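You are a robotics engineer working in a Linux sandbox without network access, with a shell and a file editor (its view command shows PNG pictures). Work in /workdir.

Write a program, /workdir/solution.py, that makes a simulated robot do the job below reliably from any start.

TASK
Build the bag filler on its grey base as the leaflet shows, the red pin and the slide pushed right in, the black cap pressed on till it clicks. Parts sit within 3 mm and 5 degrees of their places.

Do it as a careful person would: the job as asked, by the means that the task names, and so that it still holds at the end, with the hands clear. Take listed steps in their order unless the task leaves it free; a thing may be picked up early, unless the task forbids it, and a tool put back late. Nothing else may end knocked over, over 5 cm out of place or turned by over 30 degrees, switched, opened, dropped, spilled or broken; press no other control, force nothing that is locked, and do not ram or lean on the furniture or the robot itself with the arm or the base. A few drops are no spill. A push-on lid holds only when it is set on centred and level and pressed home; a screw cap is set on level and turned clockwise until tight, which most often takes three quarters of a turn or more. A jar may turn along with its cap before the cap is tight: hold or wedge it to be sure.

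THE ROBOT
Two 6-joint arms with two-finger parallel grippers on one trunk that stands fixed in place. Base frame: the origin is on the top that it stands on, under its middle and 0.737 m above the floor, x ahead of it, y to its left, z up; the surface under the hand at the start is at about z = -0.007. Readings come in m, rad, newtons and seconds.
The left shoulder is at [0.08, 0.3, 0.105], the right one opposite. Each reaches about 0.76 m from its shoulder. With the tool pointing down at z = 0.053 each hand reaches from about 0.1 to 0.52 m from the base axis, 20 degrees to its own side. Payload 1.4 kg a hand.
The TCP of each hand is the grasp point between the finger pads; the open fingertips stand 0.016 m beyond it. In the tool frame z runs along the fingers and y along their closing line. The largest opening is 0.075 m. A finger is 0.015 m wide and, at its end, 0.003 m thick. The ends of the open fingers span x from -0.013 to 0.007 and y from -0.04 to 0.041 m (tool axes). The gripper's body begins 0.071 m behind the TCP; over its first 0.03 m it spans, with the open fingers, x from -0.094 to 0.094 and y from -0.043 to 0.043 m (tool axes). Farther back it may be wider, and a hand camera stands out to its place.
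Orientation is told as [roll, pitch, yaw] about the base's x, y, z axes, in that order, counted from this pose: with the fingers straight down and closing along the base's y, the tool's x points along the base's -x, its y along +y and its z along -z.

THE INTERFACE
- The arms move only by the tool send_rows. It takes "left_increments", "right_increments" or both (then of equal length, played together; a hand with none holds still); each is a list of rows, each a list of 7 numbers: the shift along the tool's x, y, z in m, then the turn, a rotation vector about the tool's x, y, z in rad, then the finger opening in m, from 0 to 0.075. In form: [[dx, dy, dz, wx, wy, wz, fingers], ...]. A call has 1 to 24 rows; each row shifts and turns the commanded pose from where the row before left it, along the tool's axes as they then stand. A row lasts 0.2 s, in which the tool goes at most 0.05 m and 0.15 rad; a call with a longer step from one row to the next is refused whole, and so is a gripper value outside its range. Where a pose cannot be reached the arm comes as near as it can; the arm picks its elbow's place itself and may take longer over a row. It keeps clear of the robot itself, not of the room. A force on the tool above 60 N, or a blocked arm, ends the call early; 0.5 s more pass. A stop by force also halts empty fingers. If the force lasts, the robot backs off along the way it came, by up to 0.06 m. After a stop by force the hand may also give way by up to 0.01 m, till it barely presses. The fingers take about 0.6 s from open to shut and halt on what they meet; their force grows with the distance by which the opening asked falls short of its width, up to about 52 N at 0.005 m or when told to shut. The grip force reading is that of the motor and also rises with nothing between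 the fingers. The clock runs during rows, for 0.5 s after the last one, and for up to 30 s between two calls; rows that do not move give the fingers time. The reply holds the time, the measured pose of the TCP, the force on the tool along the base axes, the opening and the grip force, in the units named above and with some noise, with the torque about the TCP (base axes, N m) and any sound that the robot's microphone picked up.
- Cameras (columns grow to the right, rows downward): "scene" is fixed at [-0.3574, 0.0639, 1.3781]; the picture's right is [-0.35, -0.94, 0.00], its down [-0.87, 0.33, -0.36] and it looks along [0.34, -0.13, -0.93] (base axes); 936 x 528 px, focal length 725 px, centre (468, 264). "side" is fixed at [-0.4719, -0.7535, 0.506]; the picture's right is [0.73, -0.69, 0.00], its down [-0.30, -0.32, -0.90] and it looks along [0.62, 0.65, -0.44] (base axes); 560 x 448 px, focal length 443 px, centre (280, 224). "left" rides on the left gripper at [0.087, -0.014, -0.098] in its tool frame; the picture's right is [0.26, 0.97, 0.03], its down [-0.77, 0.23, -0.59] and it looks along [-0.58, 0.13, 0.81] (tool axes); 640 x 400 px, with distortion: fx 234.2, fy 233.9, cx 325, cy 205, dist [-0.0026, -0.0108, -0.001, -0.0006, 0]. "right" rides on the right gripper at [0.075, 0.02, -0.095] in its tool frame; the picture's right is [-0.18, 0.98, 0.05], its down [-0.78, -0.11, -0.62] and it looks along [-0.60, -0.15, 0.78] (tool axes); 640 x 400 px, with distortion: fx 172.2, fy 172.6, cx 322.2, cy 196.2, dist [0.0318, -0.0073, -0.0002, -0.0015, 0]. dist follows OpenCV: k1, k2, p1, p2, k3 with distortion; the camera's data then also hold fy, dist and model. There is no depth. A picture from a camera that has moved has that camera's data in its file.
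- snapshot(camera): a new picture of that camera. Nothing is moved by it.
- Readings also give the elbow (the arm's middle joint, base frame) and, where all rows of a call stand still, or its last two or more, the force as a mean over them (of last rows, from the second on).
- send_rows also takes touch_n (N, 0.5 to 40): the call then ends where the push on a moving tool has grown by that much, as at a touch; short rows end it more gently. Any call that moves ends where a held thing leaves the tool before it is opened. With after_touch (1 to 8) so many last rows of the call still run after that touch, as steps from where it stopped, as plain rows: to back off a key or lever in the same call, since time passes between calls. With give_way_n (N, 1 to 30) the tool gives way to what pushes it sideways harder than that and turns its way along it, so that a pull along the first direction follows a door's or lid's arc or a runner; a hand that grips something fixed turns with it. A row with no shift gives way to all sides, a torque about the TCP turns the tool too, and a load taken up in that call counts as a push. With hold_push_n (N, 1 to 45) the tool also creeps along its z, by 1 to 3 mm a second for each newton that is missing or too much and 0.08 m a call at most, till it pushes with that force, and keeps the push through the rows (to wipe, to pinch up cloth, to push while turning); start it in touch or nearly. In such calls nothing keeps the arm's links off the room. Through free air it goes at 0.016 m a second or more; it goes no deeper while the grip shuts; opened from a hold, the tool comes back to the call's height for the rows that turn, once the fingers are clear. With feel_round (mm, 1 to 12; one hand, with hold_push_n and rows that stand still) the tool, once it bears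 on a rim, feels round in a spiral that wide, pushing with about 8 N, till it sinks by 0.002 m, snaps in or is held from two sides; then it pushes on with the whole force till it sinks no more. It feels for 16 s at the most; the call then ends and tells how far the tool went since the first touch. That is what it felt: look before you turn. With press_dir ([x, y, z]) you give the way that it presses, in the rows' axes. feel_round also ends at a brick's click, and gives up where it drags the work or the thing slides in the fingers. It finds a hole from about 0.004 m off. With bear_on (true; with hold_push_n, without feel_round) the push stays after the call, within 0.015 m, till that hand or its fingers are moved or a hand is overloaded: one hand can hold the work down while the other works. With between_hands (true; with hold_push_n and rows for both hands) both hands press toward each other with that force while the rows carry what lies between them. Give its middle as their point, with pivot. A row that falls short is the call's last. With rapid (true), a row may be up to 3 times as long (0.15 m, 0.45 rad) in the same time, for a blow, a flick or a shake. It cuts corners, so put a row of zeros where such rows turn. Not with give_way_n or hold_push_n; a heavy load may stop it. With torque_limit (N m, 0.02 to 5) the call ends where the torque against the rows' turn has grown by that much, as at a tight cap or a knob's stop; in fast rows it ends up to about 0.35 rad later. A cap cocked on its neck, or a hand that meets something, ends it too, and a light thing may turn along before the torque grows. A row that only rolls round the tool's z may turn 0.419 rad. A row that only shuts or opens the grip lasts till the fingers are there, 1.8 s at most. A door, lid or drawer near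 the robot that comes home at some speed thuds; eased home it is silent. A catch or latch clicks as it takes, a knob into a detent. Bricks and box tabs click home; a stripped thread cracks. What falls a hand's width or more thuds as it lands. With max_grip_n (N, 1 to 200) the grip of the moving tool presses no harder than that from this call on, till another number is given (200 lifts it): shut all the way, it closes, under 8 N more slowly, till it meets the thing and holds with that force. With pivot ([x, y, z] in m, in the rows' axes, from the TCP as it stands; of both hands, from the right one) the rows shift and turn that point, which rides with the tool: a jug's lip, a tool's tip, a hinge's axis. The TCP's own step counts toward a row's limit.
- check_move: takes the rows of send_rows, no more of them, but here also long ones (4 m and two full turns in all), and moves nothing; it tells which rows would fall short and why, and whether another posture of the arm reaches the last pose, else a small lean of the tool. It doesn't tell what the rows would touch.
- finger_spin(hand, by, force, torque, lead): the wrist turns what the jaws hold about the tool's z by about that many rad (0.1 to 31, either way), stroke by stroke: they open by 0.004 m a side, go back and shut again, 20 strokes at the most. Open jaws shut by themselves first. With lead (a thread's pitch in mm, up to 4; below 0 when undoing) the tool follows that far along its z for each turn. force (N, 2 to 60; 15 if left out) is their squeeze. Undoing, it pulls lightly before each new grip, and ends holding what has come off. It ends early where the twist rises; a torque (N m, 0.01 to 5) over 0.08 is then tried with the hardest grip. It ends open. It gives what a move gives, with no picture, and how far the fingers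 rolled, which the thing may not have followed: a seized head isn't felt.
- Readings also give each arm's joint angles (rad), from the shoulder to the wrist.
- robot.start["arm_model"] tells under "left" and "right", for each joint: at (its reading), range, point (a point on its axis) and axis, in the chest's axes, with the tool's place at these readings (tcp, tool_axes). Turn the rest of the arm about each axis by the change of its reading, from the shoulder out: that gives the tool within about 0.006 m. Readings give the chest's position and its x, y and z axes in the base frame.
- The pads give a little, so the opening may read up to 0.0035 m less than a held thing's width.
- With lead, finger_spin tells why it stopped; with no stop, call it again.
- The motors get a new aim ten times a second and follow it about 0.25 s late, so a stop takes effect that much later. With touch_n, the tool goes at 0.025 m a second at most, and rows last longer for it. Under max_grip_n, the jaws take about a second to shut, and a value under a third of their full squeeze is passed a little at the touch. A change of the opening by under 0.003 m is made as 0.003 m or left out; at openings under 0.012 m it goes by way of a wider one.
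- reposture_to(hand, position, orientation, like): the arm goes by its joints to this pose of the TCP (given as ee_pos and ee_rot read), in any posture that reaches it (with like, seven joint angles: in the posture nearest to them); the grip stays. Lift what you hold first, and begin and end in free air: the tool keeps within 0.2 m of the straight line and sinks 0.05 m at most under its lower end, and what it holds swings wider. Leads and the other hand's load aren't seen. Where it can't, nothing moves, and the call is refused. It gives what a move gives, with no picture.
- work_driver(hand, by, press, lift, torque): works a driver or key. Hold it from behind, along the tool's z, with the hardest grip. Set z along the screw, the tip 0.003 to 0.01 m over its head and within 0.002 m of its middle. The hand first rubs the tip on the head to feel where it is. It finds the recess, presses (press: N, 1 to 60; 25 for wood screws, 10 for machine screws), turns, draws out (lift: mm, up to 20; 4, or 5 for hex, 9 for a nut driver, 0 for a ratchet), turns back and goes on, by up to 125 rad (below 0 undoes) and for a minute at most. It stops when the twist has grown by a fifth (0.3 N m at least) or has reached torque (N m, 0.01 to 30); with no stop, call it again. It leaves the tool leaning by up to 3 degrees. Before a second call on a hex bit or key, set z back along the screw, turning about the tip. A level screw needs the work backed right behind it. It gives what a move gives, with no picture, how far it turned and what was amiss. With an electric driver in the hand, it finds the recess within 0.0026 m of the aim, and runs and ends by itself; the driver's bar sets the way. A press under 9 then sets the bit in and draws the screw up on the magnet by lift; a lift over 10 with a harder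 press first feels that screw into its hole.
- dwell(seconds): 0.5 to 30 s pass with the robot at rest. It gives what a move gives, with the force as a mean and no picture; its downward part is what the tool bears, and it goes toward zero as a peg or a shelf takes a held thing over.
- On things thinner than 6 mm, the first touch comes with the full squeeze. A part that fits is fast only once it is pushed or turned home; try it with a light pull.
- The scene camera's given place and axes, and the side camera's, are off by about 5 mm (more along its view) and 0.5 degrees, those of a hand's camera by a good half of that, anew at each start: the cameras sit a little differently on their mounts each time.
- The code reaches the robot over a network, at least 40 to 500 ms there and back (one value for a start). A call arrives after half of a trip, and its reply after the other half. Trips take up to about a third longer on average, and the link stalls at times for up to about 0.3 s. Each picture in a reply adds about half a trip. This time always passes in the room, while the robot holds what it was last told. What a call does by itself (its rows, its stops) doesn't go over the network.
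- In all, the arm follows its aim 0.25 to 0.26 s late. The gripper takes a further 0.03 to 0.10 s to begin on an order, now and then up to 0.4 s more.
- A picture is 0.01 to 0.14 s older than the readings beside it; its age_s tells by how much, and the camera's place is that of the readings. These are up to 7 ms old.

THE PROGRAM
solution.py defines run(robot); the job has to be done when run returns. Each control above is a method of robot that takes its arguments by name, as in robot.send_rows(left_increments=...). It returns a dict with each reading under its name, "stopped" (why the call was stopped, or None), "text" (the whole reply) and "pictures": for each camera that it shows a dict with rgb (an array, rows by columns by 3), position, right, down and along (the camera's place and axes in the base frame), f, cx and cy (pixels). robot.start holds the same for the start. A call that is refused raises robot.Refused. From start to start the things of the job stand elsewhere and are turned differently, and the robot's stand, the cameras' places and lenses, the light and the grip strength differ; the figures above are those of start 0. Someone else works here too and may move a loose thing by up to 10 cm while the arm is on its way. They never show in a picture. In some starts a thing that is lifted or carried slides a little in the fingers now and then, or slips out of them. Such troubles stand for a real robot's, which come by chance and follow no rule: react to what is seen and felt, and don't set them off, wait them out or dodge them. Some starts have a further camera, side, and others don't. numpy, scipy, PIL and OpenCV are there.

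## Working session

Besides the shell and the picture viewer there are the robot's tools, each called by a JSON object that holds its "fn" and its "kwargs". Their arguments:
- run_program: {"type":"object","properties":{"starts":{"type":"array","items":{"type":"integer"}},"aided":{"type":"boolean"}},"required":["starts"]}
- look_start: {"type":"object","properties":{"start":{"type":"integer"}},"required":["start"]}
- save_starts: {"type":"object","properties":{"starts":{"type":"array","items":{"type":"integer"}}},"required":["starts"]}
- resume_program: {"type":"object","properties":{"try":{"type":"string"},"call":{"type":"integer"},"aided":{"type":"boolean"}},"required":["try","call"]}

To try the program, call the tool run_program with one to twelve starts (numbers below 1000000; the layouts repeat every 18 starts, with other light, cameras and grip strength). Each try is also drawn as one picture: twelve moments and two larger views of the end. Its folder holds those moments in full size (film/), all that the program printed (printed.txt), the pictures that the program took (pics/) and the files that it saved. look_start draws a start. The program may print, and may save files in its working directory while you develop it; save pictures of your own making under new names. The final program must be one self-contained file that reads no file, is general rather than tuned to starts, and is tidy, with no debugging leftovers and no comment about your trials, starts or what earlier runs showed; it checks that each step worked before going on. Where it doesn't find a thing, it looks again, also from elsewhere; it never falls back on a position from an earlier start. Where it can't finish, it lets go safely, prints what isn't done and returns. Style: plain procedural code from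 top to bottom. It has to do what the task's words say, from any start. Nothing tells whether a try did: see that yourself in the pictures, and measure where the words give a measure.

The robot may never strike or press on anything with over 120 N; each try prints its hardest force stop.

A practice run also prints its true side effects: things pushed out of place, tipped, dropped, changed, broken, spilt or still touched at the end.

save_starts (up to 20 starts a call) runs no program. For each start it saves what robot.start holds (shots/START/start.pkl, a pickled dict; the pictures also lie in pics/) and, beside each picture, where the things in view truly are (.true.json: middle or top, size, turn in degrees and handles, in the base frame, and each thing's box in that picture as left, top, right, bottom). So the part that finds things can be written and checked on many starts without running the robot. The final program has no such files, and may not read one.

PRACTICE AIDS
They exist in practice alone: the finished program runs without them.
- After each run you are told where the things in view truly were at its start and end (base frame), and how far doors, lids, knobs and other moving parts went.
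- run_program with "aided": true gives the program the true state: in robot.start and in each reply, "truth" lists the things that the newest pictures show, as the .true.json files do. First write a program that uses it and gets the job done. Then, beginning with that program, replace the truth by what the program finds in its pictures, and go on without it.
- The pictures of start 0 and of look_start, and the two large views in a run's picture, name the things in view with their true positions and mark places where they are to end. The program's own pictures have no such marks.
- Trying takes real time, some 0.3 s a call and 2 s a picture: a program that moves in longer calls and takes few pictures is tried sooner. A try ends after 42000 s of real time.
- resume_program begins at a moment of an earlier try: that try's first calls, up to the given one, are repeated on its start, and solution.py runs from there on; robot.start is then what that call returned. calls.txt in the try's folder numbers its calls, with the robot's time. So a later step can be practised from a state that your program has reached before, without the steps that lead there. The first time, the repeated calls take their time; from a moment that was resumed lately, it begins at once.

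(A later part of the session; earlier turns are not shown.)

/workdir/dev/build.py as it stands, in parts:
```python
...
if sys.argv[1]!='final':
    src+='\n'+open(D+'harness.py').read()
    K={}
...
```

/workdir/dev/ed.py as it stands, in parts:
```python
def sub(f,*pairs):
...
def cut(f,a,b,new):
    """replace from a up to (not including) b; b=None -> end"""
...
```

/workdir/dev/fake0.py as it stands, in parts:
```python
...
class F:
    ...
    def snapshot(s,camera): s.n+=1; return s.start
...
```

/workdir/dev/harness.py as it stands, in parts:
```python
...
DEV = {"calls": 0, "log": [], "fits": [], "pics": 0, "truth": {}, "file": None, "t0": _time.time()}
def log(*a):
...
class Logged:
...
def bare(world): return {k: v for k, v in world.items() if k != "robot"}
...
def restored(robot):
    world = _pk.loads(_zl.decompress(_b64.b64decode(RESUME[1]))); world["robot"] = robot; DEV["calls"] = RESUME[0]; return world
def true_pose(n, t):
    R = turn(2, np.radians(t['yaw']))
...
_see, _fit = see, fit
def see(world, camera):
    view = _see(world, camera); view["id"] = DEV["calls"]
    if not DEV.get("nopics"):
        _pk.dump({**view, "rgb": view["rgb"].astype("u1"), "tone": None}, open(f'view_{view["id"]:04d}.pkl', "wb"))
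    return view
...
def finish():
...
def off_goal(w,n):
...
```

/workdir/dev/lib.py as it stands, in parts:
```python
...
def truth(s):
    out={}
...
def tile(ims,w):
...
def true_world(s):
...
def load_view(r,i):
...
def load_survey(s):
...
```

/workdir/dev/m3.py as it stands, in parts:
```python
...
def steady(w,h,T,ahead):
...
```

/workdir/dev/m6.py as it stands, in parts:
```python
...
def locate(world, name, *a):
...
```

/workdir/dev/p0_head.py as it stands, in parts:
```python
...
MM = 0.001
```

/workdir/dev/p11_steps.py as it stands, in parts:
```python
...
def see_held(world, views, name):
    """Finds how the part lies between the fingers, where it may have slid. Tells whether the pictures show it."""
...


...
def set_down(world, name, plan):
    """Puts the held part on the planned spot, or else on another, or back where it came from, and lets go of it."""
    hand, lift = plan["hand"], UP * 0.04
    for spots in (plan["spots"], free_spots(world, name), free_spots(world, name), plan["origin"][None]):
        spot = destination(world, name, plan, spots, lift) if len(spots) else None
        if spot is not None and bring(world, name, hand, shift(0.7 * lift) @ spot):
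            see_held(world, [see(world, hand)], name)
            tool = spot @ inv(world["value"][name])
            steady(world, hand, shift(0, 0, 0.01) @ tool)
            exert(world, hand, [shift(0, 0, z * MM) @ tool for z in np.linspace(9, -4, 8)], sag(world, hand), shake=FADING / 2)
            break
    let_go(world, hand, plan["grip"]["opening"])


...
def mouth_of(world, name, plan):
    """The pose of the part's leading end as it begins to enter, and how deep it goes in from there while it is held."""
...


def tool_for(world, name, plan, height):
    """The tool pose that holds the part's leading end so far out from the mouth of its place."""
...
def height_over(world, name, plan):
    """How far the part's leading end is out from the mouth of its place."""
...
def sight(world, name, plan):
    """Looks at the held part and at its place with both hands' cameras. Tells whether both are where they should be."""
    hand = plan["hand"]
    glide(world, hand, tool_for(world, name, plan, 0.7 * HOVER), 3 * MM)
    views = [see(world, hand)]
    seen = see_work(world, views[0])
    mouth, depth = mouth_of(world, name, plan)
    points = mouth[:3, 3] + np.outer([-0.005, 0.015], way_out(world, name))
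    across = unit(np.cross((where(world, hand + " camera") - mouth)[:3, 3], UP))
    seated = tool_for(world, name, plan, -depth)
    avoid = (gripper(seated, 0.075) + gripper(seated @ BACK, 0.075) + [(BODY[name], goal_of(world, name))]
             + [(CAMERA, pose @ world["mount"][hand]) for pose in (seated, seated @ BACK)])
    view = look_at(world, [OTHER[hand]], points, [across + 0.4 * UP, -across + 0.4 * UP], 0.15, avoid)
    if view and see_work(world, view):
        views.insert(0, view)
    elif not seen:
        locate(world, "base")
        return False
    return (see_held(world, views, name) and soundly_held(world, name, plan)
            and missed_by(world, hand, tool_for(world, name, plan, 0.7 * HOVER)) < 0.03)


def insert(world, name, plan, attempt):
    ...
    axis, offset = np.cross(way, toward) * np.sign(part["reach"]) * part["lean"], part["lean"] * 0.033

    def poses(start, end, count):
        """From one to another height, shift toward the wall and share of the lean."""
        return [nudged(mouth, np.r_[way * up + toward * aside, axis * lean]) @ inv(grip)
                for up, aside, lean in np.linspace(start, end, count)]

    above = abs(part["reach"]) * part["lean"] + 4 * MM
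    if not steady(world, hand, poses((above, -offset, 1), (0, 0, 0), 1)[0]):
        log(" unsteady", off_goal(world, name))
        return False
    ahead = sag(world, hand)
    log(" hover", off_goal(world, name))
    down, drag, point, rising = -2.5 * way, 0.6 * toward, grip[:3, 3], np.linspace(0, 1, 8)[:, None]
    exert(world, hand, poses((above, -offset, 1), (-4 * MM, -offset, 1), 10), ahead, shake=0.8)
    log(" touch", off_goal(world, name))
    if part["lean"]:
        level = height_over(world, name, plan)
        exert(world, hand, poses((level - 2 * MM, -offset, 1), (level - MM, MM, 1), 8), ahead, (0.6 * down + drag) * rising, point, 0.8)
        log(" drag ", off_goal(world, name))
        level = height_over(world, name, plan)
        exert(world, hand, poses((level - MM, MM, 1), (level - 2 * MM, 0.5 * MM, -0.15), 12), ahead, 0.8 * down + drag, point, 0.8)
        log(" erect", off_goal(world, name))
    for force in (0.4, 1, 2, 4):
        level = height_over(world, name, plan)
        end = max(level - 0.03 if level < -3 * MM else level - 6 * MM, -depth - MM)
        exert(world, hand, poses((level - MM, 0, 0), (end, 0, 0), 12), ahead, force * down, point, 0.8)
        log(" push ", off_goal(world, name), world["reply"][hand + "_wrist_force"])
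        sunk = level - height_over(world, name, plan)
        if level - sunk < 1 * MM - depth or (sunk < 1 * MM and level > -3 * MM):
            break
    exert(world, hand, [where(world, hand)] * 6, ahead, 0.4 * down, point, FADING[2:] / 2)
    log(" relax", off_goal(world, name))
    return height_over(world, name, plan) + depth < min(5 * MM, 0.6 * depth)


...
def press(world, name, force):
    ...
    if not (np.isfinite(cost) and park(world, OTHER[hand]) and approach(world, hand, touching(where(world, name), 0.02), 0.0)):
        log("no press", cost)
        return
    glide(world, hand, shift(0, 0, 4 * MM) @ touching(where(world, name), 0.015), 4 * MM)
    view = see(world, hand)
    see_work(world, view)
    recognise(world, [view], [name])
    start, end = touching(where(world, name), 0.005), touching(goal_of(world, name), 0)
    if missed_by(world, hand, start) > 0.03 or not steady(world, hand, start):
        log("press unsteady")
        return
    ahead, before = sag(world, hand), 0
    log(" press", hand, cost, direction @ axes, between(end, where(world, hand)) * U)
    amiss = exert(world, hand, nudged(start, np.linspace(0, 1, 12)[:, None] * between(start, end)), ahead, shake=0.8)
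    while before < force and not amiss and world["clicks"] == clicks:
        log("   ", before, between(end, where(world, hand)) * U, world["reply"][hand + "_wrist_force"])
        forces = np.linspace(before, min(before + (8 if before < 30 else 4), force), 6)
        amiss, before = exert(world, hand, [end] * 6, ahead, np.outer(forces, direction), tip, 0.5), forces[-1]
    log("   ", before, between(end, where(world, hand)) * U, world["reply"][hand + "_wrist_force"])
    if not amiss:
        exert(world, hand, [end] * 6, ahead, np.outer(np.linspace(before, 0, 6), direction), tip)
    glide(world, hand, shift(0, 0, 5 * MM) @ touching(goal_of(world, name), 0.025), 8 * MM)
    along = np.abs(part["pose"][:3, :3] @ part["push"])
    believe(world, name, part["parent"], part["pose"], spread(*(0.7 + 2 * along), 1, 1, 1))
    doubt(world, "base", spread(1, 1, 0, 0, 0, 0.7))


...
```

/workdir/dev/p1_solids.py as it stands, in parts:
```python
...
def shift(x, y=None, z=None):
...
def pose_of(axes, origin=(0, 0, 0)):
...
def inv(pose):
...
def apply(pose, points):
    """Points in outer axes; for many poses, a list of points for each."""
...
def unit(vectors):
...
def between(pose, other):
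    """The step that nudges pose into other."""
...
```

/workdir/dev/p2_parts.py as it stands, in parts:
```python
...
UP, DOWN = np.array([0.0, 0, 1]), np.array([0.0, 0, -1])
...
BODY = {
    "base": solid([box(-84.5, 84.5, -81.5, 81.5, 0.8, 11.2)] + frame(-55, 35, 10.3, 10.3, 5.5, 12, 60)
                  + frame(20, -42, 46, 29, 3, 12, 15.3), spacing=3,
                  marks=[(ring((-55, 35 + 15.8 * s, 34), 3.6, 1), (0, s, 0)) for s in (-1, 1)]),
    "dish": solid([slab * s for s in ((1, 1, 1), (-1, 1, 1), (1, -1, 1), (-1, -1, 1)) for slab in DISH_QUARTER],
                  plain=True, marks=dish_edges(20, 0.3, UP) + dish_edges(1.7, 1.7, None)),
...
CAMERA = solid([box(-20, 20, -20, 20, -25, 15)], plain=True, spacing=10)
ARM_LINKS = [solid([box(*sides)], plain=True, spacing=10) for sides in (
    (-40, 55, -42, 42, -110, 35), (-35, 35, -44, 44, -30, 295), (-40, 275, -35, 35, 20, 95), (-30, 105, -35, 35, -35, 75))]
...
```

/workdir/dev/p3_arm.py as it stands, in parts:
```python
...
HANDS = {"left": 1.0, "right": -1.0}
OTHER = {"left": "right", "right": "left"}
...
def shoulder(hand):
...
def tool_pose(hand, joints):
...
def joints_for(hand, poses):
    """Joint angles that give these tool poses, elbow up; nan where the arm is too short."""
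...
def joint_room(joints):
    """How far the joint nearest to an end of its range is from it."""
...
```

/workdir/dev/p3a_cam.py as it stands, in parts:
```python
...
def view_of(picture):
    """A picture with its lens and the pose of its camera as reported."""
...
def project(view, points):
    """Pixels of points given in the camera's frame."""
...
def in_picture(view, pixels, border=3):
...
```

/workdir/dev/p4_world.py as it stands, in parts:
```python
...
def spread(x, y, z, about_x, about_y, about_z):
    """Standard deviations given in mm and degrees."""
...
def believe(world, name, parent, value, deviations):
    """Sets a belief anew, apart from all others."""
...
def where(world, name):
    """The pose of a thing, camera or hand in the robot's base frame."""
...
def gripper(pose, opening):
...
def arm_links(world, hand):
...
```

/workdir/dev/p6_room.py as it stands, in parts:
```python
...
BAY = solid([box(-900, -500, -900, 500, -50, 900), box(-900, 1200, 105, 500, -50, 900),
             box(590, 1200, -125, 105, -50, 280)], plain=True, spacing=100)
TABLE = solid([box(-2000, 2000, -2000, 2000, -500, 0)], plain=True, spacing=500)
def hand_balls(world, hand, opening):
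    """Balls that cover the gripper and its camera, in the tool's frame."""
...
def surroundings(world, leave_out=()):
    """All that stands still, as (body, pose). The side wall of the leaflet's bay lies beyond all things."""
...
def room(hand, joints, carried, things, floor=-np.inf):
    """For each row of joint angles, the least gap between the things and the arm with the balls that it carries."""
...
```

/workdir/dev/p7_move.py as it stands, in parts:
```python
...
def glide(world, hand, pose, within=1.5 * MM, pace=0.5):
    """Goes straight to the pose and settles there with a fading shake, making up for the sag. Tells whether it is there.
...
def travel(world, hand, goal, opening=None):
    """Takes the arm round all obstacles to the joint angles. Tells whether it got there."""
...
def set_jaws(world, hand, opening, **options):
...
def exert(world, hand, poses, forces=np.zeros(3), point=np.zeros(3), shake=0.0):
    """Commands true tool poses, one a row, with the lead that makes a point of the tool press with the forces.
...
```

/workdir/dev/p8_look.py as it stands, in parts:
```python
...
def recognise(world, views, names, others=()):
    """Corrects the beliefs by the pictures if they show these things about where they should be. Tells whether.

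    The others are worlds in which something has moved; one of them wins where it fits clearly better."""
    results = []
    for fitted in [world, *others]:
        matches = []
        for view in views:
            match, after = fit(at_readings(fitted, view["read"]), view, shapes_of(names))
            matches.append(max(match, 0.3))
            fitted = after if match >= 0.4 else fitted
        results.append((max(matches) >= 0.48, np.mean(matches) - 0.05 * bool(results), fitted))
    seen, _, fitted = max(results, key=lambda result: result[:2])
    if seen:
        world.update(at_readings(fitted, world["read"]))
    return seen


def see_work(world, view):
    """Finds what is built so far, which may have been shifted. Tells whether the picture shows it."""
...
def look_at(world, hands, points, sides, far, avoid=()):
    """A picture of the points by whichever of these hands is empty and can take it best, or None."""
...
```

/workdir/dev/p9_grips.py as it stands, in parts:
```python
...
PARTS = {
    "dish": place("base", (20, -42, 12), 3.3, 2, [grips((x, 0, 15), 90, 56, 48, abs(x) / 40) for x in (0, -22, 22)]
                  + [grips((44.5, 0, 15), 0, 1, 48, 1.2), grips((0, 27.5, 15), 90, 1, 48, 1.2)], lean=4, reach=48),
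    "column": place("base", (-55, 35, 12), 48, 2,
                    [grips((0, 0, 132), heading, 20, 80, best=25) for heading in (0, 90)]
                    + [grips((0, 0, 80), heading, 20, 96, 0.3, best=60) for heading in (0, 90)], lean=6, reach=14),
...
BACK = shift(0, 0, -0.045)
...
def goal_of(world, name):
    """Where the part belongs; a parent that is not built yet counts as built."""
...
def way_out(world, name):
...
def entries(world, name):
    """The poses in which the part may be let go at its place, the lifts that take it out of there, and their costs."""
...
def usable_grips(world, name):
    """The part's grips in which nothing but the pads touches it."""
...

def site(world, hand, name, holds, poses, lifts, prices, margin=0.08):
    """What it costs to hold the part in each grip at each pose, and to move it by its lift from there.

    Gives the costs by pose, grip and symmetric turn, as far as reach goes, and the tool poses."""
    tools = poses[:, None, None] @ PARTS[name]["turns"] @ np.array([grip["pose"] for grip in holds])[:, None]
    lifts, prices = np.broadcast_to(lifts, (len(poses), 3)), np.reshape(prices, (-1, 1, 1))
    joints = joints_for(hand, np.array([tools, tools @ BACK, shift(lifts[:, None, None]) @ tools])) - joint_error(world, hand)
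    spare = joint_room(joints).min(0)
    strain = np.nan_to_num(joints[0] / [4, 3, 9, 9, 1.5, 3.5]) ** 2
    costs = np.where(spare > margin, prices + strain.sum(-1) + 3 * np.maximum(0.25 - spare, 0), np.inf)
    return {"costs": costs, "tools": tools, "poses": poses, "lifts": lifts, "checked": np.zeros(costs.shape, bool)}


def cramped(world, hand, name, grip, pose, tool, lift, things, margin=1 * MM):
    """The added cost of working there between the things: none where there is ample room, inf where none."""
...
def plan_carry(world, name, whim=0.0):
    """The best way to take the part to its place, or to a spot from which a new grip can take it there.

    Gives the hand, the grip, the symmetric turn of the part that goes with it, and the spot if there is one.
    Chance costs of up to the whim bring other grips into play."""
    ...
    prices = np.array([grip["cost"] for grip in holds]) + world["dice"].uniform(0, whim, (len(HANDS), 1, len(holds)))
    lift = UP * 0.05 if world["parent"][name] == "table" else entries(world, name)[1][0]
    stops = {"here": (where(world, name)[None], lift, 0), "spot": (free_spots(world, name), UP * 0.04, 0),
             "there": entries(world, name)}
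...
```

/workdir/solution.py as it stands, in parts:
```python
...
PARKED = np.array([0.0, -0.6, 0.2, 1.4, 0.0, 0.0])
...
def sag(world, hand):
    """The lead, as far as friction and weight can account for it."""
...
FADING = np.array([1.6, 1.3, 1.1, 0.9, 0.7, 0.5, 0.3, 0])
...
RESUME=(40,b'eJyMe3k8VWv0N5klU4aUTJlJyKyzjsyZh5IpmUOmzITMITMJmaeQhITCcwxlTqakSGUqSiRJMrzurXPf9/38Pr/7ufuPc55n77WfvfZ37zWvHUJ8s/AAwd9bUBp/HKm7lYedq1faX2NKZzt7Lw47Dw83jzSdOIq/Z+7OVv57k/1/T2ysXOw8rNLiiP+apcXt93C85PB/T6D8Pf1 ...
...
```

View /workdir/v/a.png

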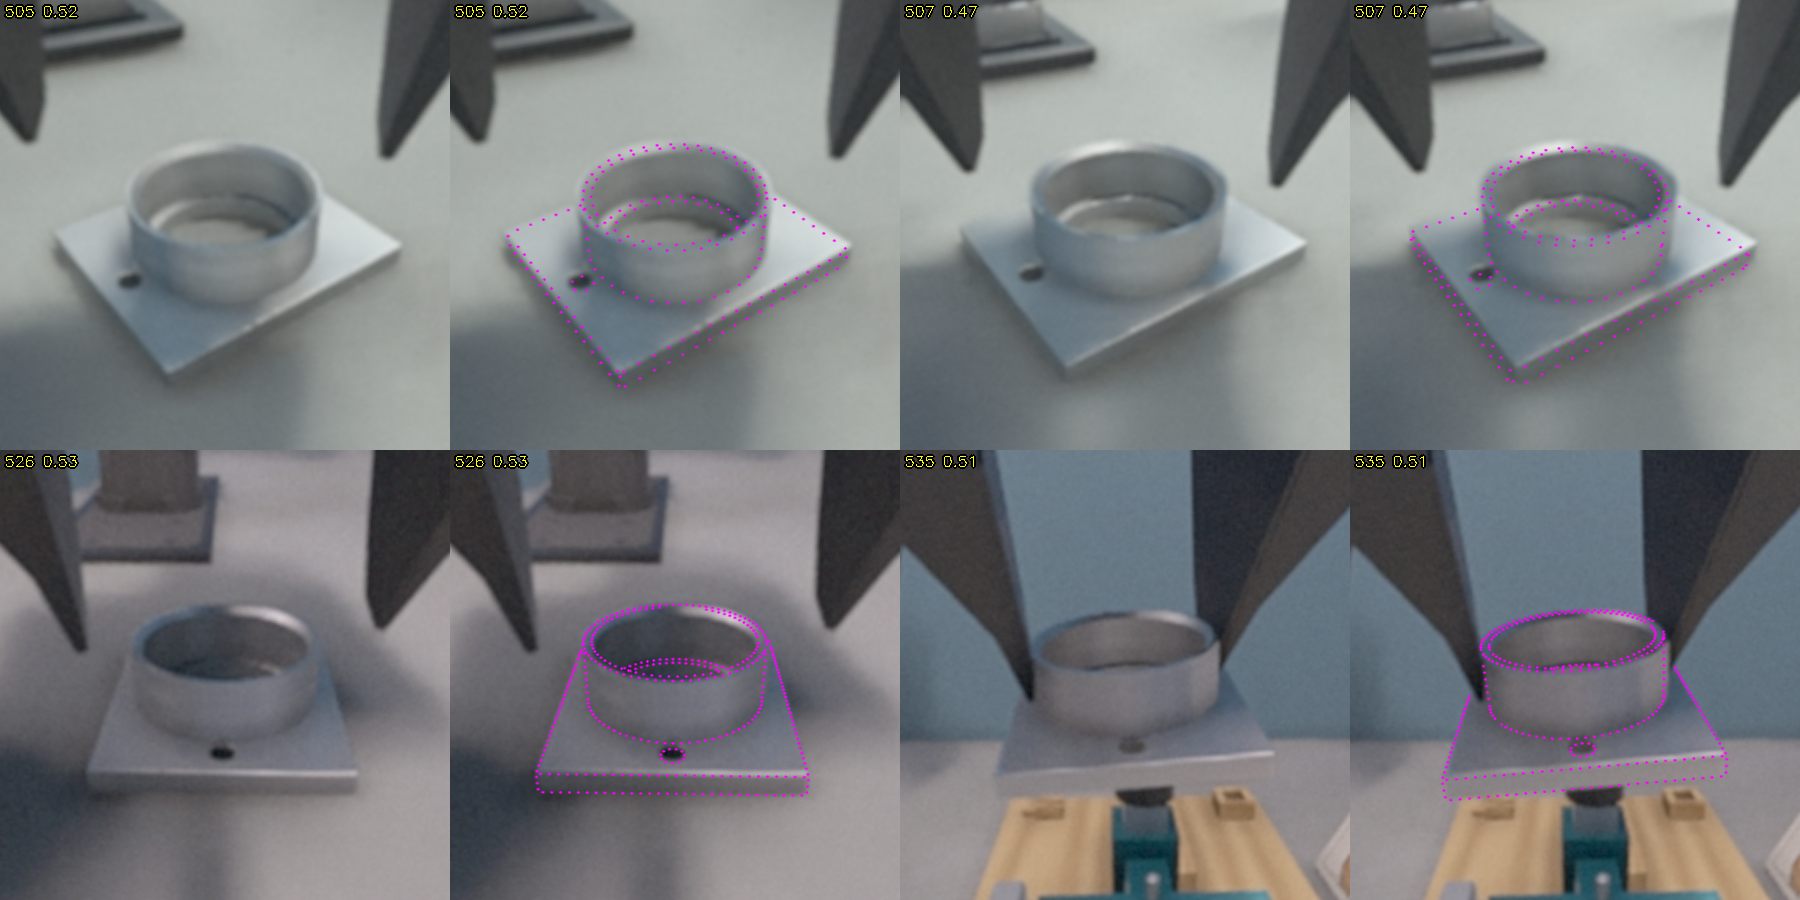

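```bash
cd /workdir/dev; cat p5_fit.py; cat > t.py <<'E'
from lib import *
cv2.imwrite('../v/a.png',np.hstack([load_view('018',i)['rgb'][...,::-1].astype('u1') for i in (110,112)]))
E
python3 t.py
```

```text
# ---------------------------------------------------------------- fitting known shapes to a picture

def blockers(world, view):
    """Everything that may hide a thing from this camera, as (body, pose)."""
    things = placed(world) + STAND
    for hand in HANDS:
        things += gripper(where(world, hand), world["opening"][hand])
        links = arm_links(world, hand) + [(CAMERA, where(world, hand + " camera"))]
        things += links[:2] if view["camera"] == hand + " camera" else links
    return things


def visible_edges(view, camera, body, pose, things, most=400):
    """The body's edge points and tangents, in its own frame, that the camera sees past the things."""
    points, tangents, outward = all_edges(body, apply(inv(pose), camera[:3, 3]))
    pixels = project(view, apply(inv(camera) @ pose, points))
    seen = in_picture(view, pixels)
    seen[seen] = unhidden(camera[:3, 3], apply(pose, points[seen] + 0.25 * MM * outward[seen]), things)
    keep = np.flatnonzero(seen)[np.sort(np.unique(pixels[seen] // 1.5, axis=0, return_index=True)[1])]
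    keep = keep[::len(keep) // most + 1]
    return points[keep], tangents[keep]


def edge_pixels(view, camera, pose, points, tangents):
    """Pixels and normals of edge points, and how far a small motion of the body shifts each along its normal."""
    outer = apply(pose, points)
    pixels = project(view, apply(inv(camera), outer))
    rates = (project(view, apply(inv(camera), outer[:, None] + 1e-5 * np.eye(3))) - pixels[:, None]) / 1e-5
    normals = unit(np.einsum("nk,nkj->nj", tangents @ pose[:3, :3].T, rates))[:, ::-1] * [1, -1]
    across = np.einsum("nkj,nj->nk", rates, normals)
    return pixels, normals, np.hstack([across, np.cross(outer, across)])


def nearest_edges(view, pixels, normals, width):
    """The offset of the best edge near each point, and a weight from 0 to 1."""
    offsets, strength = edge_offsets(view, pixels, normals, int(2.5 * width) + 1)
    weights = strength * np.exp(-0.5 * (offsets / width) ** 2)
    best = np.arange(len(pixels)), weights.argmax(1)
    return offsets[best], weights[best]


def edge_directions(tone, blur):
    """A picture of the edges' directions as doubled angles, of length near 1 on a clear edge."""
    tone = blurred(tone, 0.7)
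    dx, dy = cv2.Sobel(tone, -1, 1, 0) / 8, cv2.Sobel(tone, -1, 0, 1) / 8
    xx, xy, yy = (dx * dx).sum(2), (dx * dy).sum(2), (dy * dy).sum(2)
    return blurred(np.dstack([xx - yy, 2 * xy]) / (xx + yy + 5)[..., None], blur)


def edge_agreement(directions, pixels, normals):
    """How well the picture's edges run along the given ones, for each set of pixels."""
    found = cv2.remap(directions, pixels.astype(np.float32), None, cv2.INTER_NEAREST)
    doubled = np.stack([normals[:, 0] ** 2 - normals[:, 1] ** 2, 2 * normals[:, 0] * normals[:, 1]], -1)
    return found.reshape(len(found), -1) @ doubled.ravel().astype(np.float32) / len(normals)


def first_guesses(world, view, pieces, count):
    """Tries the pieces, as one rigid whole, all over the range that the filter allows; gives the best steps."""
    camera = where(world, view["camera"])
    outer = np.vstack([apply(where(world, name) @ offset, points) for name, offset, points, _ in pieces])
    found = [edge_pixels(view, camera, where(world, name) @ offset, *edges) for name, offset, *edges in pieces]
    some = slice(None, None, len(outer) // 160 + 1)
    outer, normals, rows = outer[some], np.vstack([f[1] for f in found])[some], np.vstack([f[2] for f in found])[some]
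    relative = influence(world, pieces[0][0]) - influence(world, view["camera"])
    variances, modes = np.linalg.eigh(relative @ world["cov"] @ relative.T)
    modes = modes * np.sqrt(np.maximum(variances, 1e-14))
    sizes, mix = np.linalg.eigh((rows @ modes).T @ (rows @ modes) / len(rows))
    modes, sizes = modes @ mix, np.sqrt(np.maximum(sizes, 1e-9))
    spacing = 1.3
    while np.prod(2 * np.floor(3.3 * sizes / spacing) + 1) > 40000:
        spacing *= 1.1
    grid = np.stack(np.meshgrid(*[np.arange(-(3.3 * s // spacing), 3.3 * s // spacing + 1) * spacing / s
                                  for s in sizes]), -1).reshape(-1, 6)
    grid = grid[np.linalg.norm(grid, axis=1) < 3.5]
    twists = grid @ modes.T
    moved = outer + twists[:, None, :3] + np.cross(twists[:, None, 3:], outer)
    pixels = project(view, apply(inv(camera), moved).astype(np.float32))
    scores = edge_agreement(edge_directions(view["tone"], 0.55 * spacing), pixels, normals)
    scores = scores - 0.004 * (grid ** 2).sum(1)
    to_step = world["cov"] @ relative.T @ np.linalg.pinv(relative @ world["cov"] @ relative.T, 1e-10)
    steps = []
    while len(steps) < count and np.isfinite(scores.max()):
        steps.append(to_step @ twists[scores.argmax()])
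        scores[np.linalg.norm((grid - grid[scores.argmax()]) * sizes, axis=1) < max(2.5, 1.5 * spacing)] = -np.inf
    return steps, spacing


def settle_fit(world, view, pieces, step, widths):
    """Draws the pieces' edges onto the picture's. Gives the step, what it tells, and each piece's edge weights."""
    for width in widths:
        trial = corrected(world, step)
        camera, on_camera = where(trial, view["camera"]), influence(trial, view["camera"])
        information, pull, matches = 0, 0, []
        for name, offset, points, tangents in pieces:
            pixels, normals, rows = edge_pixels(view, camera, where(trial, name) @ offset, points, tangents)
            offsets, weights = nearest_edges(view, pixels, normals, width)
            matches.append(weights)
            weighted = rows.T * weights * min(1.0, 40 / len(points)) / 0.5 ** 2
            relative = influence(trial, name) - on_camera
            information = information + relative.T @ (weighted @ rows) @ relative
            pull = pull + relative.T @ (weighted @ offsets)
        after = np.linalg.solve(np.eye(len(step)) + world["cov"] @ information, world["cov"])
        step = after @ (pull + information @ step)
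    return step, (after + after.T) / 2, matches


def edge_pieces(world, view, shapes):
    """The visible edges of shapes given as (name of what carries it, offset from that, body)."""
    camera, things = where(world, view["camera"]), blockers(world, view)
    pieces = [(name, offset, *visible_edges(view, camera, body, where(world, name) @ offset, things))
              for name, offset, body in shapes]
    return [piece for piece in pieces if len(piece[2]) >= 12]


def match_of(weights):
    """The mean weight of the edges, drawn toward that of a chance fit where they are few."""
    return np.concatenate(weights + [np.full(15, 0.35)]).mean()


def fit(world, view, shapes):
    """Fits the shapes to the picture. Gives how well their edges match, from 0 to 1, and the world with that fit."""
    pieces = edge_pieces(world, view, shapes)
    if not pieces:
        return 0.0, world
    steps, spacing = first_guesses(world, view, pieces, 4)
    inverse, tried = np.linalg.pinv(world["cov"], 1e-11, hermitian=True), []
    for step in steps:
        pieces = edge_pieces(corrected(world, step), view, shapes)
        if pieces:
            step, _, matches = settle_fit(world, view, pieces, step, [1.3 * spacing, spacing, 1.3, 1.0, 1.0])
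            tried.append((match_of(matches) - 0.004 * step @ inverse @ step, step))
    step = max(tried, key=lambda t: t[0])[1] if tried else steps[0]
    pieces = edge_pieces(corrected(world, step), view, shapes)
    if not pieces:
        return 0.0, world
    step, cov, matches = settle_fit(world, view, pieces, step, [1.0] * 4)
    return match_of(matches), {**corrected(world, step), "cov": cov}


def shapes_of(names):
    return [(name, np.eye(4), BODY[name]) for name in names]


def fit_fingers(world, view, hand):
    """Finds how the hand's camera sits, from the fingers that it sees."""
    shapes = [(hand, shift(0, side * world["opening"][hand] / 2, 0), FINGER[side]) for side in FINGER]
    match, fitted = fit(world, view, shapes)
    if match > 0.55:
        world.update(fitted)
    return match
```

View /workdir/v/a.png

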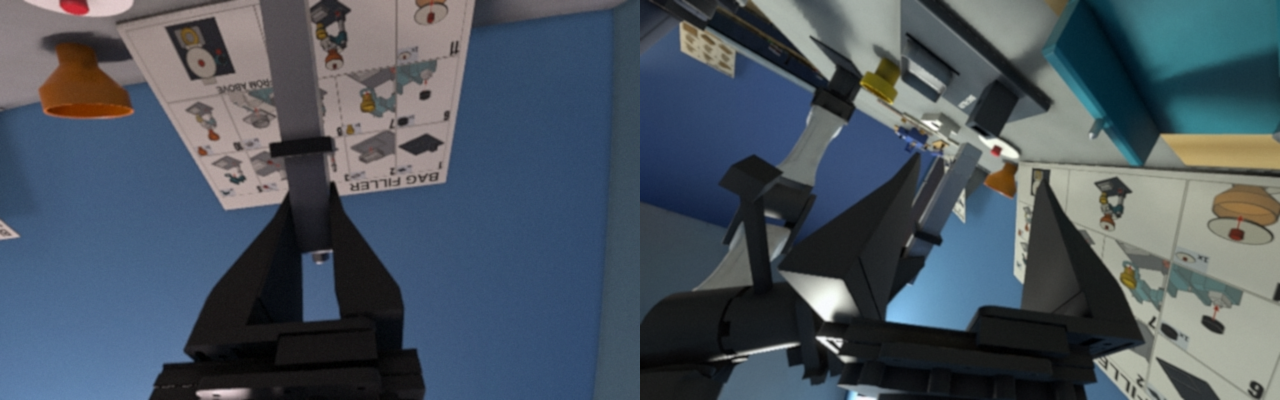

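```bash
cd /workdir/dev; cat p3a_cam.py | head -30; python3 - <<'E'
from ed import *
f='p11_steps.py'
sub(f,'''            steady(world, hand, shift(0, 0, 0.01) @ tool)
            exert(world, hand, [shift(0, 0, z * MM) @ tool for z in np.linspace(9, -4, 8)], sag(world, hand), shake=FADING / 2)
''','''            glide(world, hand, shift(0, 0, 0.012) @ tool)
            exert(world, hand, [shift(0, 0, z * MM) @ tool for z in np.linspace(10, -4, 8)], shake=FADING / 2)
''',
'''    if not steady(world, hand, poses((above, -offset, 1), (0, 0, 0), 1)[0]):''','''    if not glide(world, hand, poses((above, -offset, 1), (0, 0, 0), 1)[0], 0.8 * MM):''',
'''    ahead = sag(world, hand)
''','',
'10), ahead, shake=0.8)','10), shake=0.8)','8), ahead, (0.6','8), (0.6','12), ahead, 0.8 * down','12), 0.8 * down','12), ahead, force * down','12), force * down',
'''    exert(world, hand, [where(world, hand)] * 6, ahead, 0.4 * down, point, FADING[2:] / 2)
    log(" relax", off_goal(world, name))
    return height_over(world, name, plan) + depth < min(5 * MM, 0.6 * depth)''',
'''    exert(world, hand, [where(world, hand)] * 6, 0.6 * down, point, FADING[2:] / 2)
    log(" relax", off_goal(world, name))
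    return level - sunk + depth < min(8 * MM, 0.6 * depth)''',
'not steady(world, hand, start):','not glide(world, hand, start, 0.8 * MM):','    ahead, before = sag(world, hand), 0\n','    before = 0\n',
'between(start, end)), ahead, shake','between(start, end)), shake','[end] * 6, ahead, np.outer(forces','[end] * 6, np.outer(forces','[end] * 6, ahead, np.outer(np.lin','[end] * 6, np.outer(np.lin')
cut(f,'''    views = [see(world, hand)]
    seen = see_work''','''    return (see_held(world, views, name) and sound''','''    views = [see(world, hand)]
    seen = int(see_work(world, views[0]))
    for _ in range(2 - seen):
        mouth, depth = mouth_of(world, name, plan)
        points = mouth[:3, 3] + np.outer([-0.005, 0.015], way_out(world, name))
        across = unit(np.cross((where(world, views[0]["camera"]) - mouth)[:3, 3], UP))
        seated = tool_for(world, name, plan, -depth)
        avoid = (gripper(seated, 0.075) + gripper(seated @ BACK, 0.075) + [(BODY[name], goal_of(world, name))]
                 + [(CAMERA, pose @ world["mount"][hand]) for pose in (seated, seated @ BACK)])
        view = look_at(world, [OTHER[hand]], points, [across + 0.4 * UP, -across + 0.4 * UP], 0.15, avoid)
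        if view and see_work(world, view):
            views, seen = [view] + views, seen + 1
    if not seen:
        locate(world, "base")
        return False
''')
sub('p8_look.py','''    results = []
    for fitted in [world''','''    results, enough = [], 0.43 if names[0] in SHINY else 0.48
    for fitted in [world''','if match >= 0.4 else','if match >= enough - 0.07 else','max(matches) >= 0.48','max(matches) >= enough',
'def see(world, camera):','SHINY = ("dish", "cover")\n\n\ndef see(world, camera):')
sub('p9_grips.py','''def site(world''','''def blind(world, hand, name, holds):
    """For each grip, whether the hand's camera misses what lies before the part's leading end."""
    part, view = PARTS[name], view_of(world["robot"].start["pictures"][hand])
    before = part["tip"] - 0.025 * part["way"] @ part["pose"][:3, :3]
    cameras = np.array([grip["pose"] for grip in holds]) @ world["mount"][hand]
    return ~in_picture(view, project(view, apply(inv(cameras), [before])[:, 0]))


def site(world''','''    lift = UP * 0.05 if''','''    prices[:, 0] += [1.2 * blind(world, hand, name, holds) for hand in HANDS]
    lift = UP * 0.05 if''')
sub('harness.py','''world["robot"] = robot; DEV["calls"] = RESUME[0]; return world''','''world["robot"] = robot; DEV["calls"] = RESUME[0]
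    robot.start = {**robot.start, "pictures": {h: robot.robot.snapshot(camera=h)["pictures"][h] for h in HANDS}}; DEV["calls"] += 2; return world''')
E
cat > t.py <<'E'
from lib import *
for s in map(int,sys.argv[1:]):
    w=true_world(s)
    for n in ('dish','column'): believe(w,n,PARTS[n]['parent'],PARTS[n]['pose'],spread(1,1,1,1,1,1)); w['built'].append(n)
    n='pin'; holds=usable_grips(w,n); things=surroundings(w,[n]); print(s,'base',where(w,'base')[:3,3],truth(s)['base']['yaw'],'pin',where(w,n)[:3,3],where(w,n)[:3,2],len(holds))
    for h in HANDS:
        for key,stop in (('here',(where(w,n)[None],UP*.05,0)),('there',entries(w,n))):
            at=site(w,h,n,holds,*stop); ok={}; t0=time.time(); N=0
            for p,g,k in zip(*np.nonzero(np.isfinite(at['costs']))):
                if k%2 or p not in (0,3,5): continue
                N+=1
                c=cramped(w,h,n,holds[g],at['poses'][p],at['tools'][p,g,k],at['lifts'][p],things)
                if np.isfinite(c): ok.setdefault(int(p),set()).add((round(float(np.degrees(np.arcsin(holds[g]['pose'][2,2])))),int(np.sign(holds[g]['pose'][2,0]))))
            print(' ',h,key,np.isfinite(at['costs']).sum(),f'{(time.time()-t0)/max(N,1)*1e3:.1f}ms',{p:sorted(v) for p,v in ok.items()})
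E
export OMP_NUM_THREADS=1 OPENBLAS_NUM_THREADS=1; python3 t.py 9 & python3 t.py 15; wait
```

```text
# ---------------------------------------------------------------- pictures

def blurred(image, width):
    return cv2.GaussianBlur(image, (0, 0), width)


def view_of(picture):
    """A picture with its lens and the pose of its camera as reported."""
    axes = np.array([picture["right"], picture["down"], picture["along"]], float).T
    rgb = picture["rgb"].astype(np.float32)
    return {"rgb": rgb, "tone": np.sqrt(blurred(rgb, 0.6) + 8) * 8,
            "pose": pose_of(Rotation.from_matrix(axes).as_matrix(), picture["position"]),
            "f": np.array([picture["f"], picture.get("fy", picture["f"])]),
            "centre": np.array([picture["cx"], picture["cy"]]) - 0.5, "dist": picture.get("dist", np.zeros(5))}


def project(view, points):
    """Pixels of points given in the camera's frame."""
    k1, k2, p1, p2, k3 = view["dist"]
    depth = np.maximum(points[..., 2], 1e-4)
    x, y = points[..., 0] / depth, points[..., 1] / depth
    r2 = np.minimum(x * x + y * y, 1.3 * float(np.sum((view["centre"] / view["f"]) ** 2)))
    gain = 1 + r2 * (k1 + r2 * (k2 + r2 * k3))
    bent = np.stack([x * gain + 2 * p1 * x * y + p2 * (r2 + 2 * x * x),
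                     y * gain + 2 * p2 * x * y + p1 * (r2 + 2 * y * y)], -1)
    return bent * view["f"] + view["centre"]


def in_picture(view, pixels, border=3):
    return np.all((pixels > border) & (pixels < np.array(view["rgb"].shape[1::-1]) - 1 - border), -1)
15 base [ 0.3   0.03 -0.01] -173.0 pin [0.14 0.33 0.02] [0.96 0.28 0.  ] 228
  left here 621 3.1ms {}
  left there 4659 3.7ms {0: [(24, -1)], 3: [(16, -1), (24, -1)], 5: [(16, -1), (24, -1)]}
  right here 1086 3.4ms {}
  right there 4951 3.8ms {0: [(0, 1), (8, 1), (16, 1)], 3: [(0, 1), (8, 1), (16, 1)], 5: [(-8, 1), (0, 1), (8, 1), (16, 1)]}
9 base [ 0.24  0.31 -0.01] -91.0 pin [0.14 0.63 0.02] [ 1.   -0.09  0.  ] 228
  left here 1149 2.3ms {0: [(-24, -1), (-24, 1), (-16, -1), (-16, 1), (-8, -1), (-8, 1), (0, -1), (0, 1), (8, -1), (8, 1), (16, -1), (16, 1), (24, -1), (24, 1), (32, -1), (32, 1), (40, -1), (40, 1), (48, -1), (48, 1)]}
  left there 5997 4.2ms {}
  right here 0 0.1ms {}
  right there 5354 4.5ms {}
```

```bash
cd /workdir/dev; sed -n '/^WEIGHT/,$p' p2_parts.py; cat > t.py <<'E'
from lib import *
ims=[]
for s in (9,15):
    a=cv2.imread(f'../shots/{s}/pics/000_scene.png')[:400,:520]; ims.append(cv2.resize(a,None,fx=1.6,fy=1.6,interpolation=cv2.INTER_CUBIC))
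for s in (9,15):
    r,V,T=load_survey(s); v=[v for v in V if v['camera'][0]=='s'][3]; ims.append(cv2.resize(v['rgb'][:400,:520,::-1].astype('u1'),None,fx=1.6,fy=1.6,interpolation=cv2.INTER_CUBIC))
cv2.imwrite('../v/a.png',((tile(ims,2)/255)**.75*255).astype('u1'))
for s,key in ((9,'there'),(15,'here')):
    w=true_world(s)
    for n in ('dish','column'): believe(w,n,PARTS[n]['parent'],PARTS[n]['pose'],spread(1,1,1,1,1,1)); w['built'].append(n)
    n='pin'; holds=usable_grips(w,n); names={id(b):k for k,b in {**BODY,'table':TABLE,'bay':BAY,'link0':ARM_LINKS[0]}.items()}
    for h in HANDS:
        things=surroundings(w,[n])+arm_links(w,OTHER[h])[:1]
        at=site(w,h,n,holds,*((where(w,n)[None],UP*.05,0) if key=='here' else entries(w,n))); res=[]
        for p,g,k in zip(*np.nonzero(np.isfinite(at['costs']))):
            if p not in (0,5): continue
            tool=at['tools'][p,g,k]; stages=np.array([tool, tool @ shift(0, 0, -0.015), tool @ BACK, shift(at['lifts'][p]) @ tool]); J=joints_for(h,stages); car=hand_balls(w,h,holds[g]['opening'])
            res.append((room(h,J,car,things).min(),p,g,k,J,car))
        for m,p,g,k,J,car in sorted(res,key=lambda r:-r[0])[:12:3]:
            why={names.get(id(t[0]),'stand'):(room(h,J,car,[t])*1e3).round() for t in things if room(h,J,car,[t]).min()<min(.002,room(h,J,car,[]).min())}
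            print(s,h,p,f'{m*1e3:.1f}','tilt',round(float(np.degrees(np.arcsin(holds[g]['pose'][2,2])))),'z',at['tools'][p,g,k][:3,2],'self',(room(h,J,car,[])*1e3).round(),why)
E
python3 t.py
```

```text
WEIGHT = {"column": 2.5, "head": 8.0, "slide": 1.3, "cover": 0.6, "hopper": 0.8, "dish": 0.6}
FINGER = {side: finger(side) for side in (-1, 1)}
PALM = solid([box(-96, 8, -50, 50, -92, -62), box(-77, -11, -33, 33, -200, -92)], plain=True, spacing=10)
CAMERA = solid([box(-20, 20, -20, 20, -25, 15)], plain=True, spacing=10)
ARM_LINKS = [solid([box(*sides)], plain=True, spacing=10) for sides in (
    (-40, 55, -42, 42, -110, 35), (-35, 35, -44, 44, -30, 295), (-40, 275, -35, 35, 20, 95), (-30, 105, -35, 35, -35, 75))]
STAND = [(solid(blocks, turned, plain=True, spacing=20), np.eye(4)) for blocks, turned in (
    ([], [(0, 0, [(0, -10), (54, -10), (54, 50), (42, 55), (42, 115), (0, 115)])]),
    ([np.vstack([box(-28, 18, -22, 22, 100, 101), box(-180, -128, -22, 22, 540, 541)])], []),
    ([box(-170, -55, -60, 60, 600, 715), box(-180, -128, -22, 22, 540, 600)], []),
    ([box(18, 102, 190, 410, -10, 4)], []), ([box(18, 102, -410, -190, -10, 4)], []))]


9 left 5 0.4 tilt 24 z [ 0.39 -0.71 -0.59] self [18. 21. 30.  0.] {}
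9 left 5 -0.6 tilt 24 z [ 0.39 -0.71 -0.59] self [18. 20. 29. -1.] {}
9 left 5 -1.4 tilt 24 z [ 0.39 -0.71 -0.59] self [19. 22. 30.  0.] {'head': array([ 1., -1.,  3.,  0.])}
9 left 5 -2.4 tilt 32 z [ 0.52 -0.55 -0.65] self [11. 11. 19. -1.] {'head': array([-2., -2.,  7., -1.])}
9 right 0 1.1 tilt -16 z [-0.26  0.74 -0.62] self [50. 50. 50. 50.] {'base': array([ 1.,  4., 11.,  1.]), 'dish': array([ 2.,  5., 16.,  1.])}
9 right 5 0.0 tilt -24 z [-0.39  0.71 -0.59] self [50. 50. 50. 50.] {'dish': array([ 1.,  3., 16.,  0.])}
9 right 5 -0.1 tilt -16 z [-0.26  0.74 -0.62] self [50. 50. 50. 50.] {'dish': array([ 1.,  2., 15., -0.])}
9 right 0 -0.2 tilt -16 z [-0.26  0.74 -0.62] self [50. 50. 50. 50.] {'base': array([-0.,  1.,  8.,  5.]), 'dish': array([ 1.,  7., 19., -0.]), 'column': array([ 0.,  2.,  6., 28.])}
15 left 0 -8.2 tilt 0 z [-0.18  0.62 -0.77] self [-8. -1. 16. -8.] {}
15 left 0 -9.9 tilt 0 z [-0.18  0.62 -0.77] self [-10.  -3.  15. -10.] {}
15 left 0 -11.9 tilt -32 z [-0.59  0.13 -0.8 ] self [-7. -0. 12. -6.] {'head': array([ -7., -12., -11.,  -6.]), 'board': array([-9., -0., 12., -6.])}
15 left 0 -13.2 tilt -24 z [-0.48  0.19 -0.86] self [-13.  -7.   6. -10.] {}
15 right 0 -1.3 tilt 8 z [-0.1   0.86 -0.5 ] self [50. 50. 50. 50.] {'head': array([ 1., -0., -1., 14.]), 'board': array([ 1.,  8., 20., 37.]), 'link0': array([-0., 12., 23., -0.])}
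15 right 0 -4.0 tilt 8 z [-0.1   0.86 -0.5 ] self [50. 50. 50. 50.] {'head': array([ 1., -0., -2., 12.]), 'board': array([-4.,  2., 17., 30.]), 'link0': array([-3., 10., 22., -3.])}
15 right 0 -5.3 tilt 16 z [ 0.02  0.94 -0.33] self [50. 50. 50. 50.] {'head': array([-5.,  6., 15., 12.]), 'board': array([-5., -0., 10., 29.]), 'link0': array([ 0.,  9., 16.,  0.])}
15 right 0 -7.0 tilt 16 z [ 0.02  0.94 -0.33] self [50. 50. 50. 50.] {'head': array([-7.,  3., 15., 12.]), 'board': array([-6., -1.,  9., 28.]), 'table': array([ 2.,  7., 17., 50.]), 'link0': array([-3.,  9., 16., -3.])}
```

View /workdir/v/a.png

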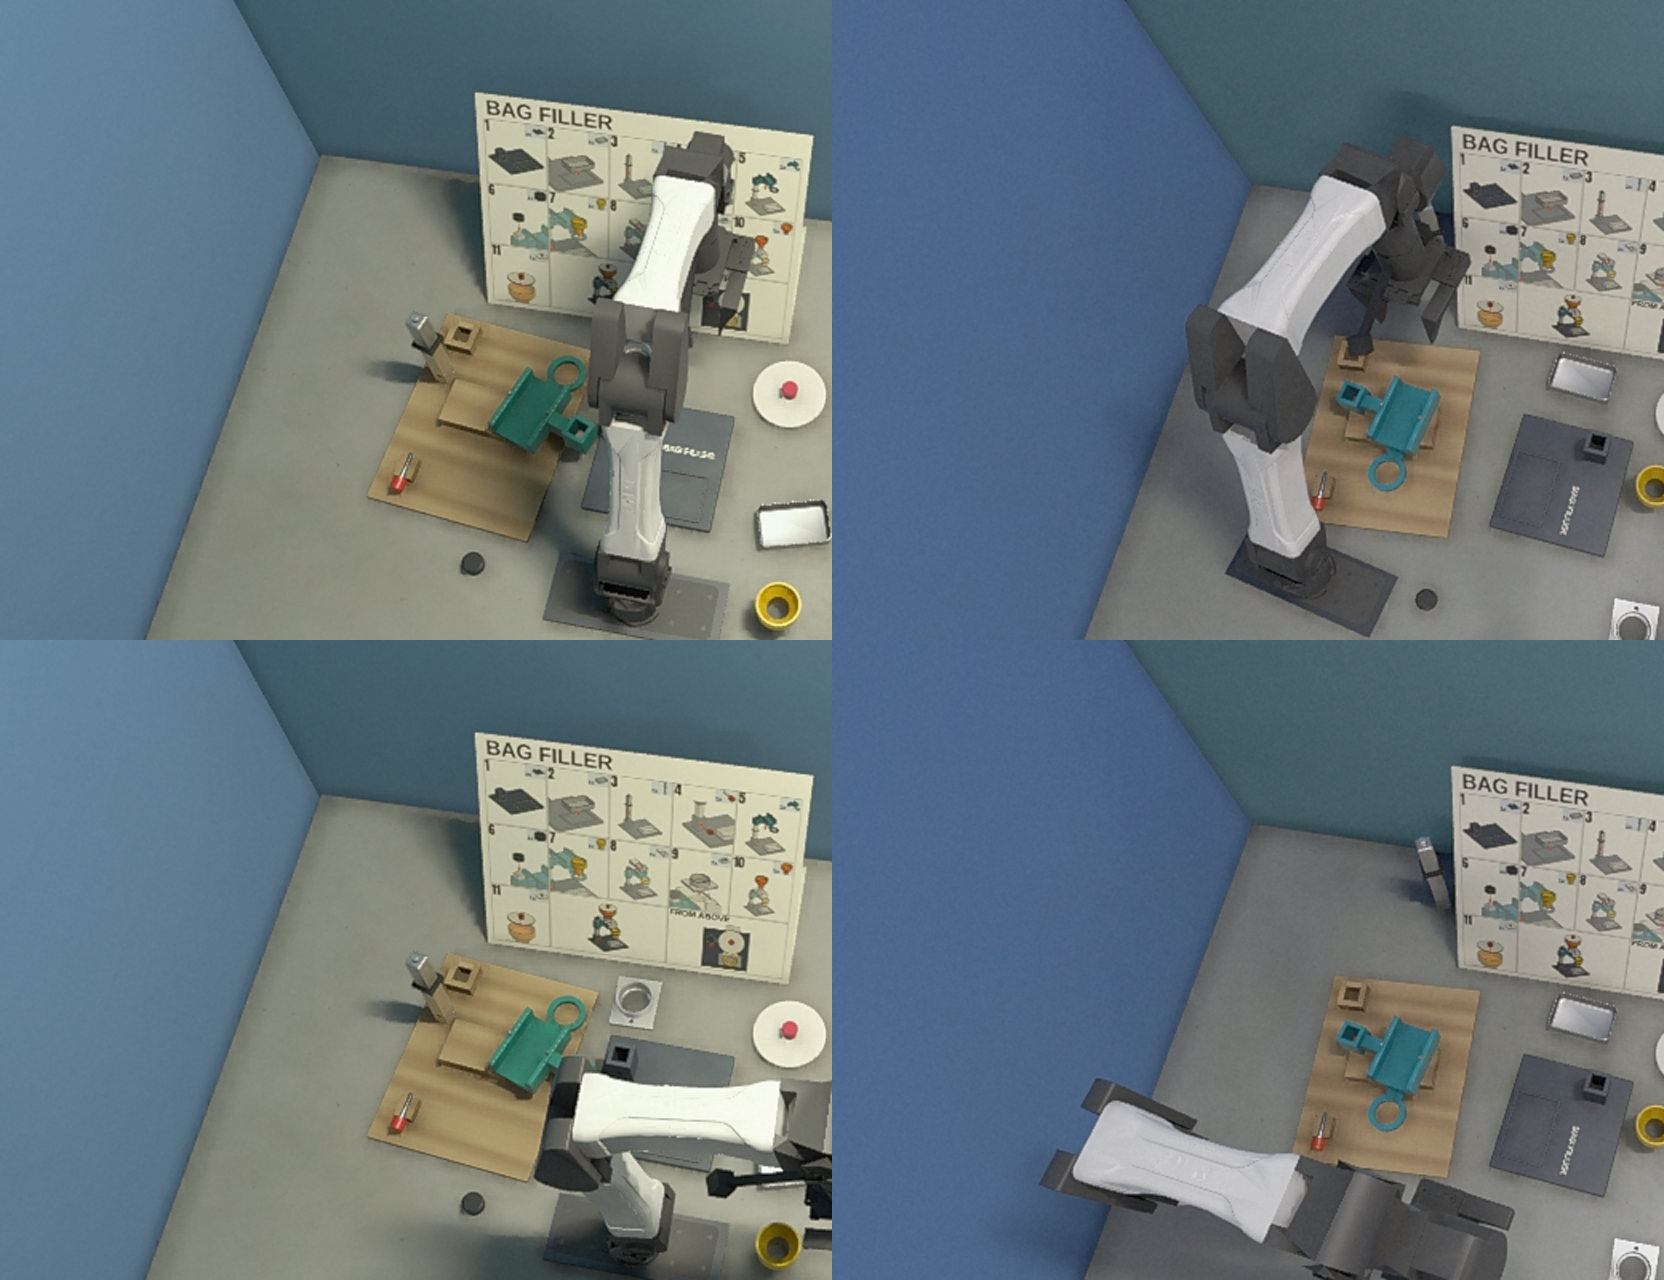

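```bash
cd /workdir/dev; cat > m7.py <<'E'
def run(robot):
    robot = Logged(robot); DEV['nopics']=1; DEV['quiet']=1; out=[]
    try:
        w = restored(robot); h='left'; travel(w,'right',PARKED); travel(w,'left',PARKED); d=np.random.default_rng(1)
        set_jaws(w,h,0.03); set_jaws(w,'right',0.03)
        for h,N in (('left',500),('right',250)):
            W=d.uniform([0,0,0,.5,-1.3,-1.9],[0,0,0,2.6,1.3,1.9],(60000,6))
            if h=='right': W[:,0]=1.4; W[:,3]-=.5
            r=d.uniform(.06,.22,len(W)); a=d.uniform(-1,1,len(W)); P=shoulder('left')*[1,1,0]+np.c_[r*np.cos(a),r*np.sin(a),d.uniform(.01,.16,len(W))]
            J=joints_for(h,pose_of(tool_pose(h,W)[:,:3,:3],P)); J=J[joint_room(J)>.05][:6000]
            m=room(h,J,hand_balls(w,h,.03),arm_links(w,'left')[:2] if h=='right' else []); J=J[(m>-.045)&(m<.015)][:N]; q0=joints_for(h,w['aim'][h])
            for q in J:
                T=tool_pose(h,q); out_=unit((T[:3,3]-shoulder('left'))*[1,1,0]) if h=='left' else np.array([.3,-1,0])
                qm=joints_for(h,shift(out_*.08)@T)
                if np.isnan(qm).any(): continue
                poses=np.concatenate([tool_pose(h,np.linspace(q0,qm,4)),T[None]])
                rows=np.c_[between(np.eye(4),inv(poses[:-1])@poses[1:]),np.full(4,.03)]
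                try: t=robot.check_move(**{h+'_increments':rows.tolist()})['text']
                except robot.Refused as e: t='REFUSED '+str(e)
                out.append((h,q,t))
    except Exception:
        import traceback; log(traceback.format_exc())
    _pk.dump((bare(w),out),open('self.pkl','wb')); finish()
E
python3 build.py m7 resume='../runs/018*/cp_*dish.pkl'
```

```text
resume call 40 ../runs/018_start3/cp_0040_dish.pkl
```

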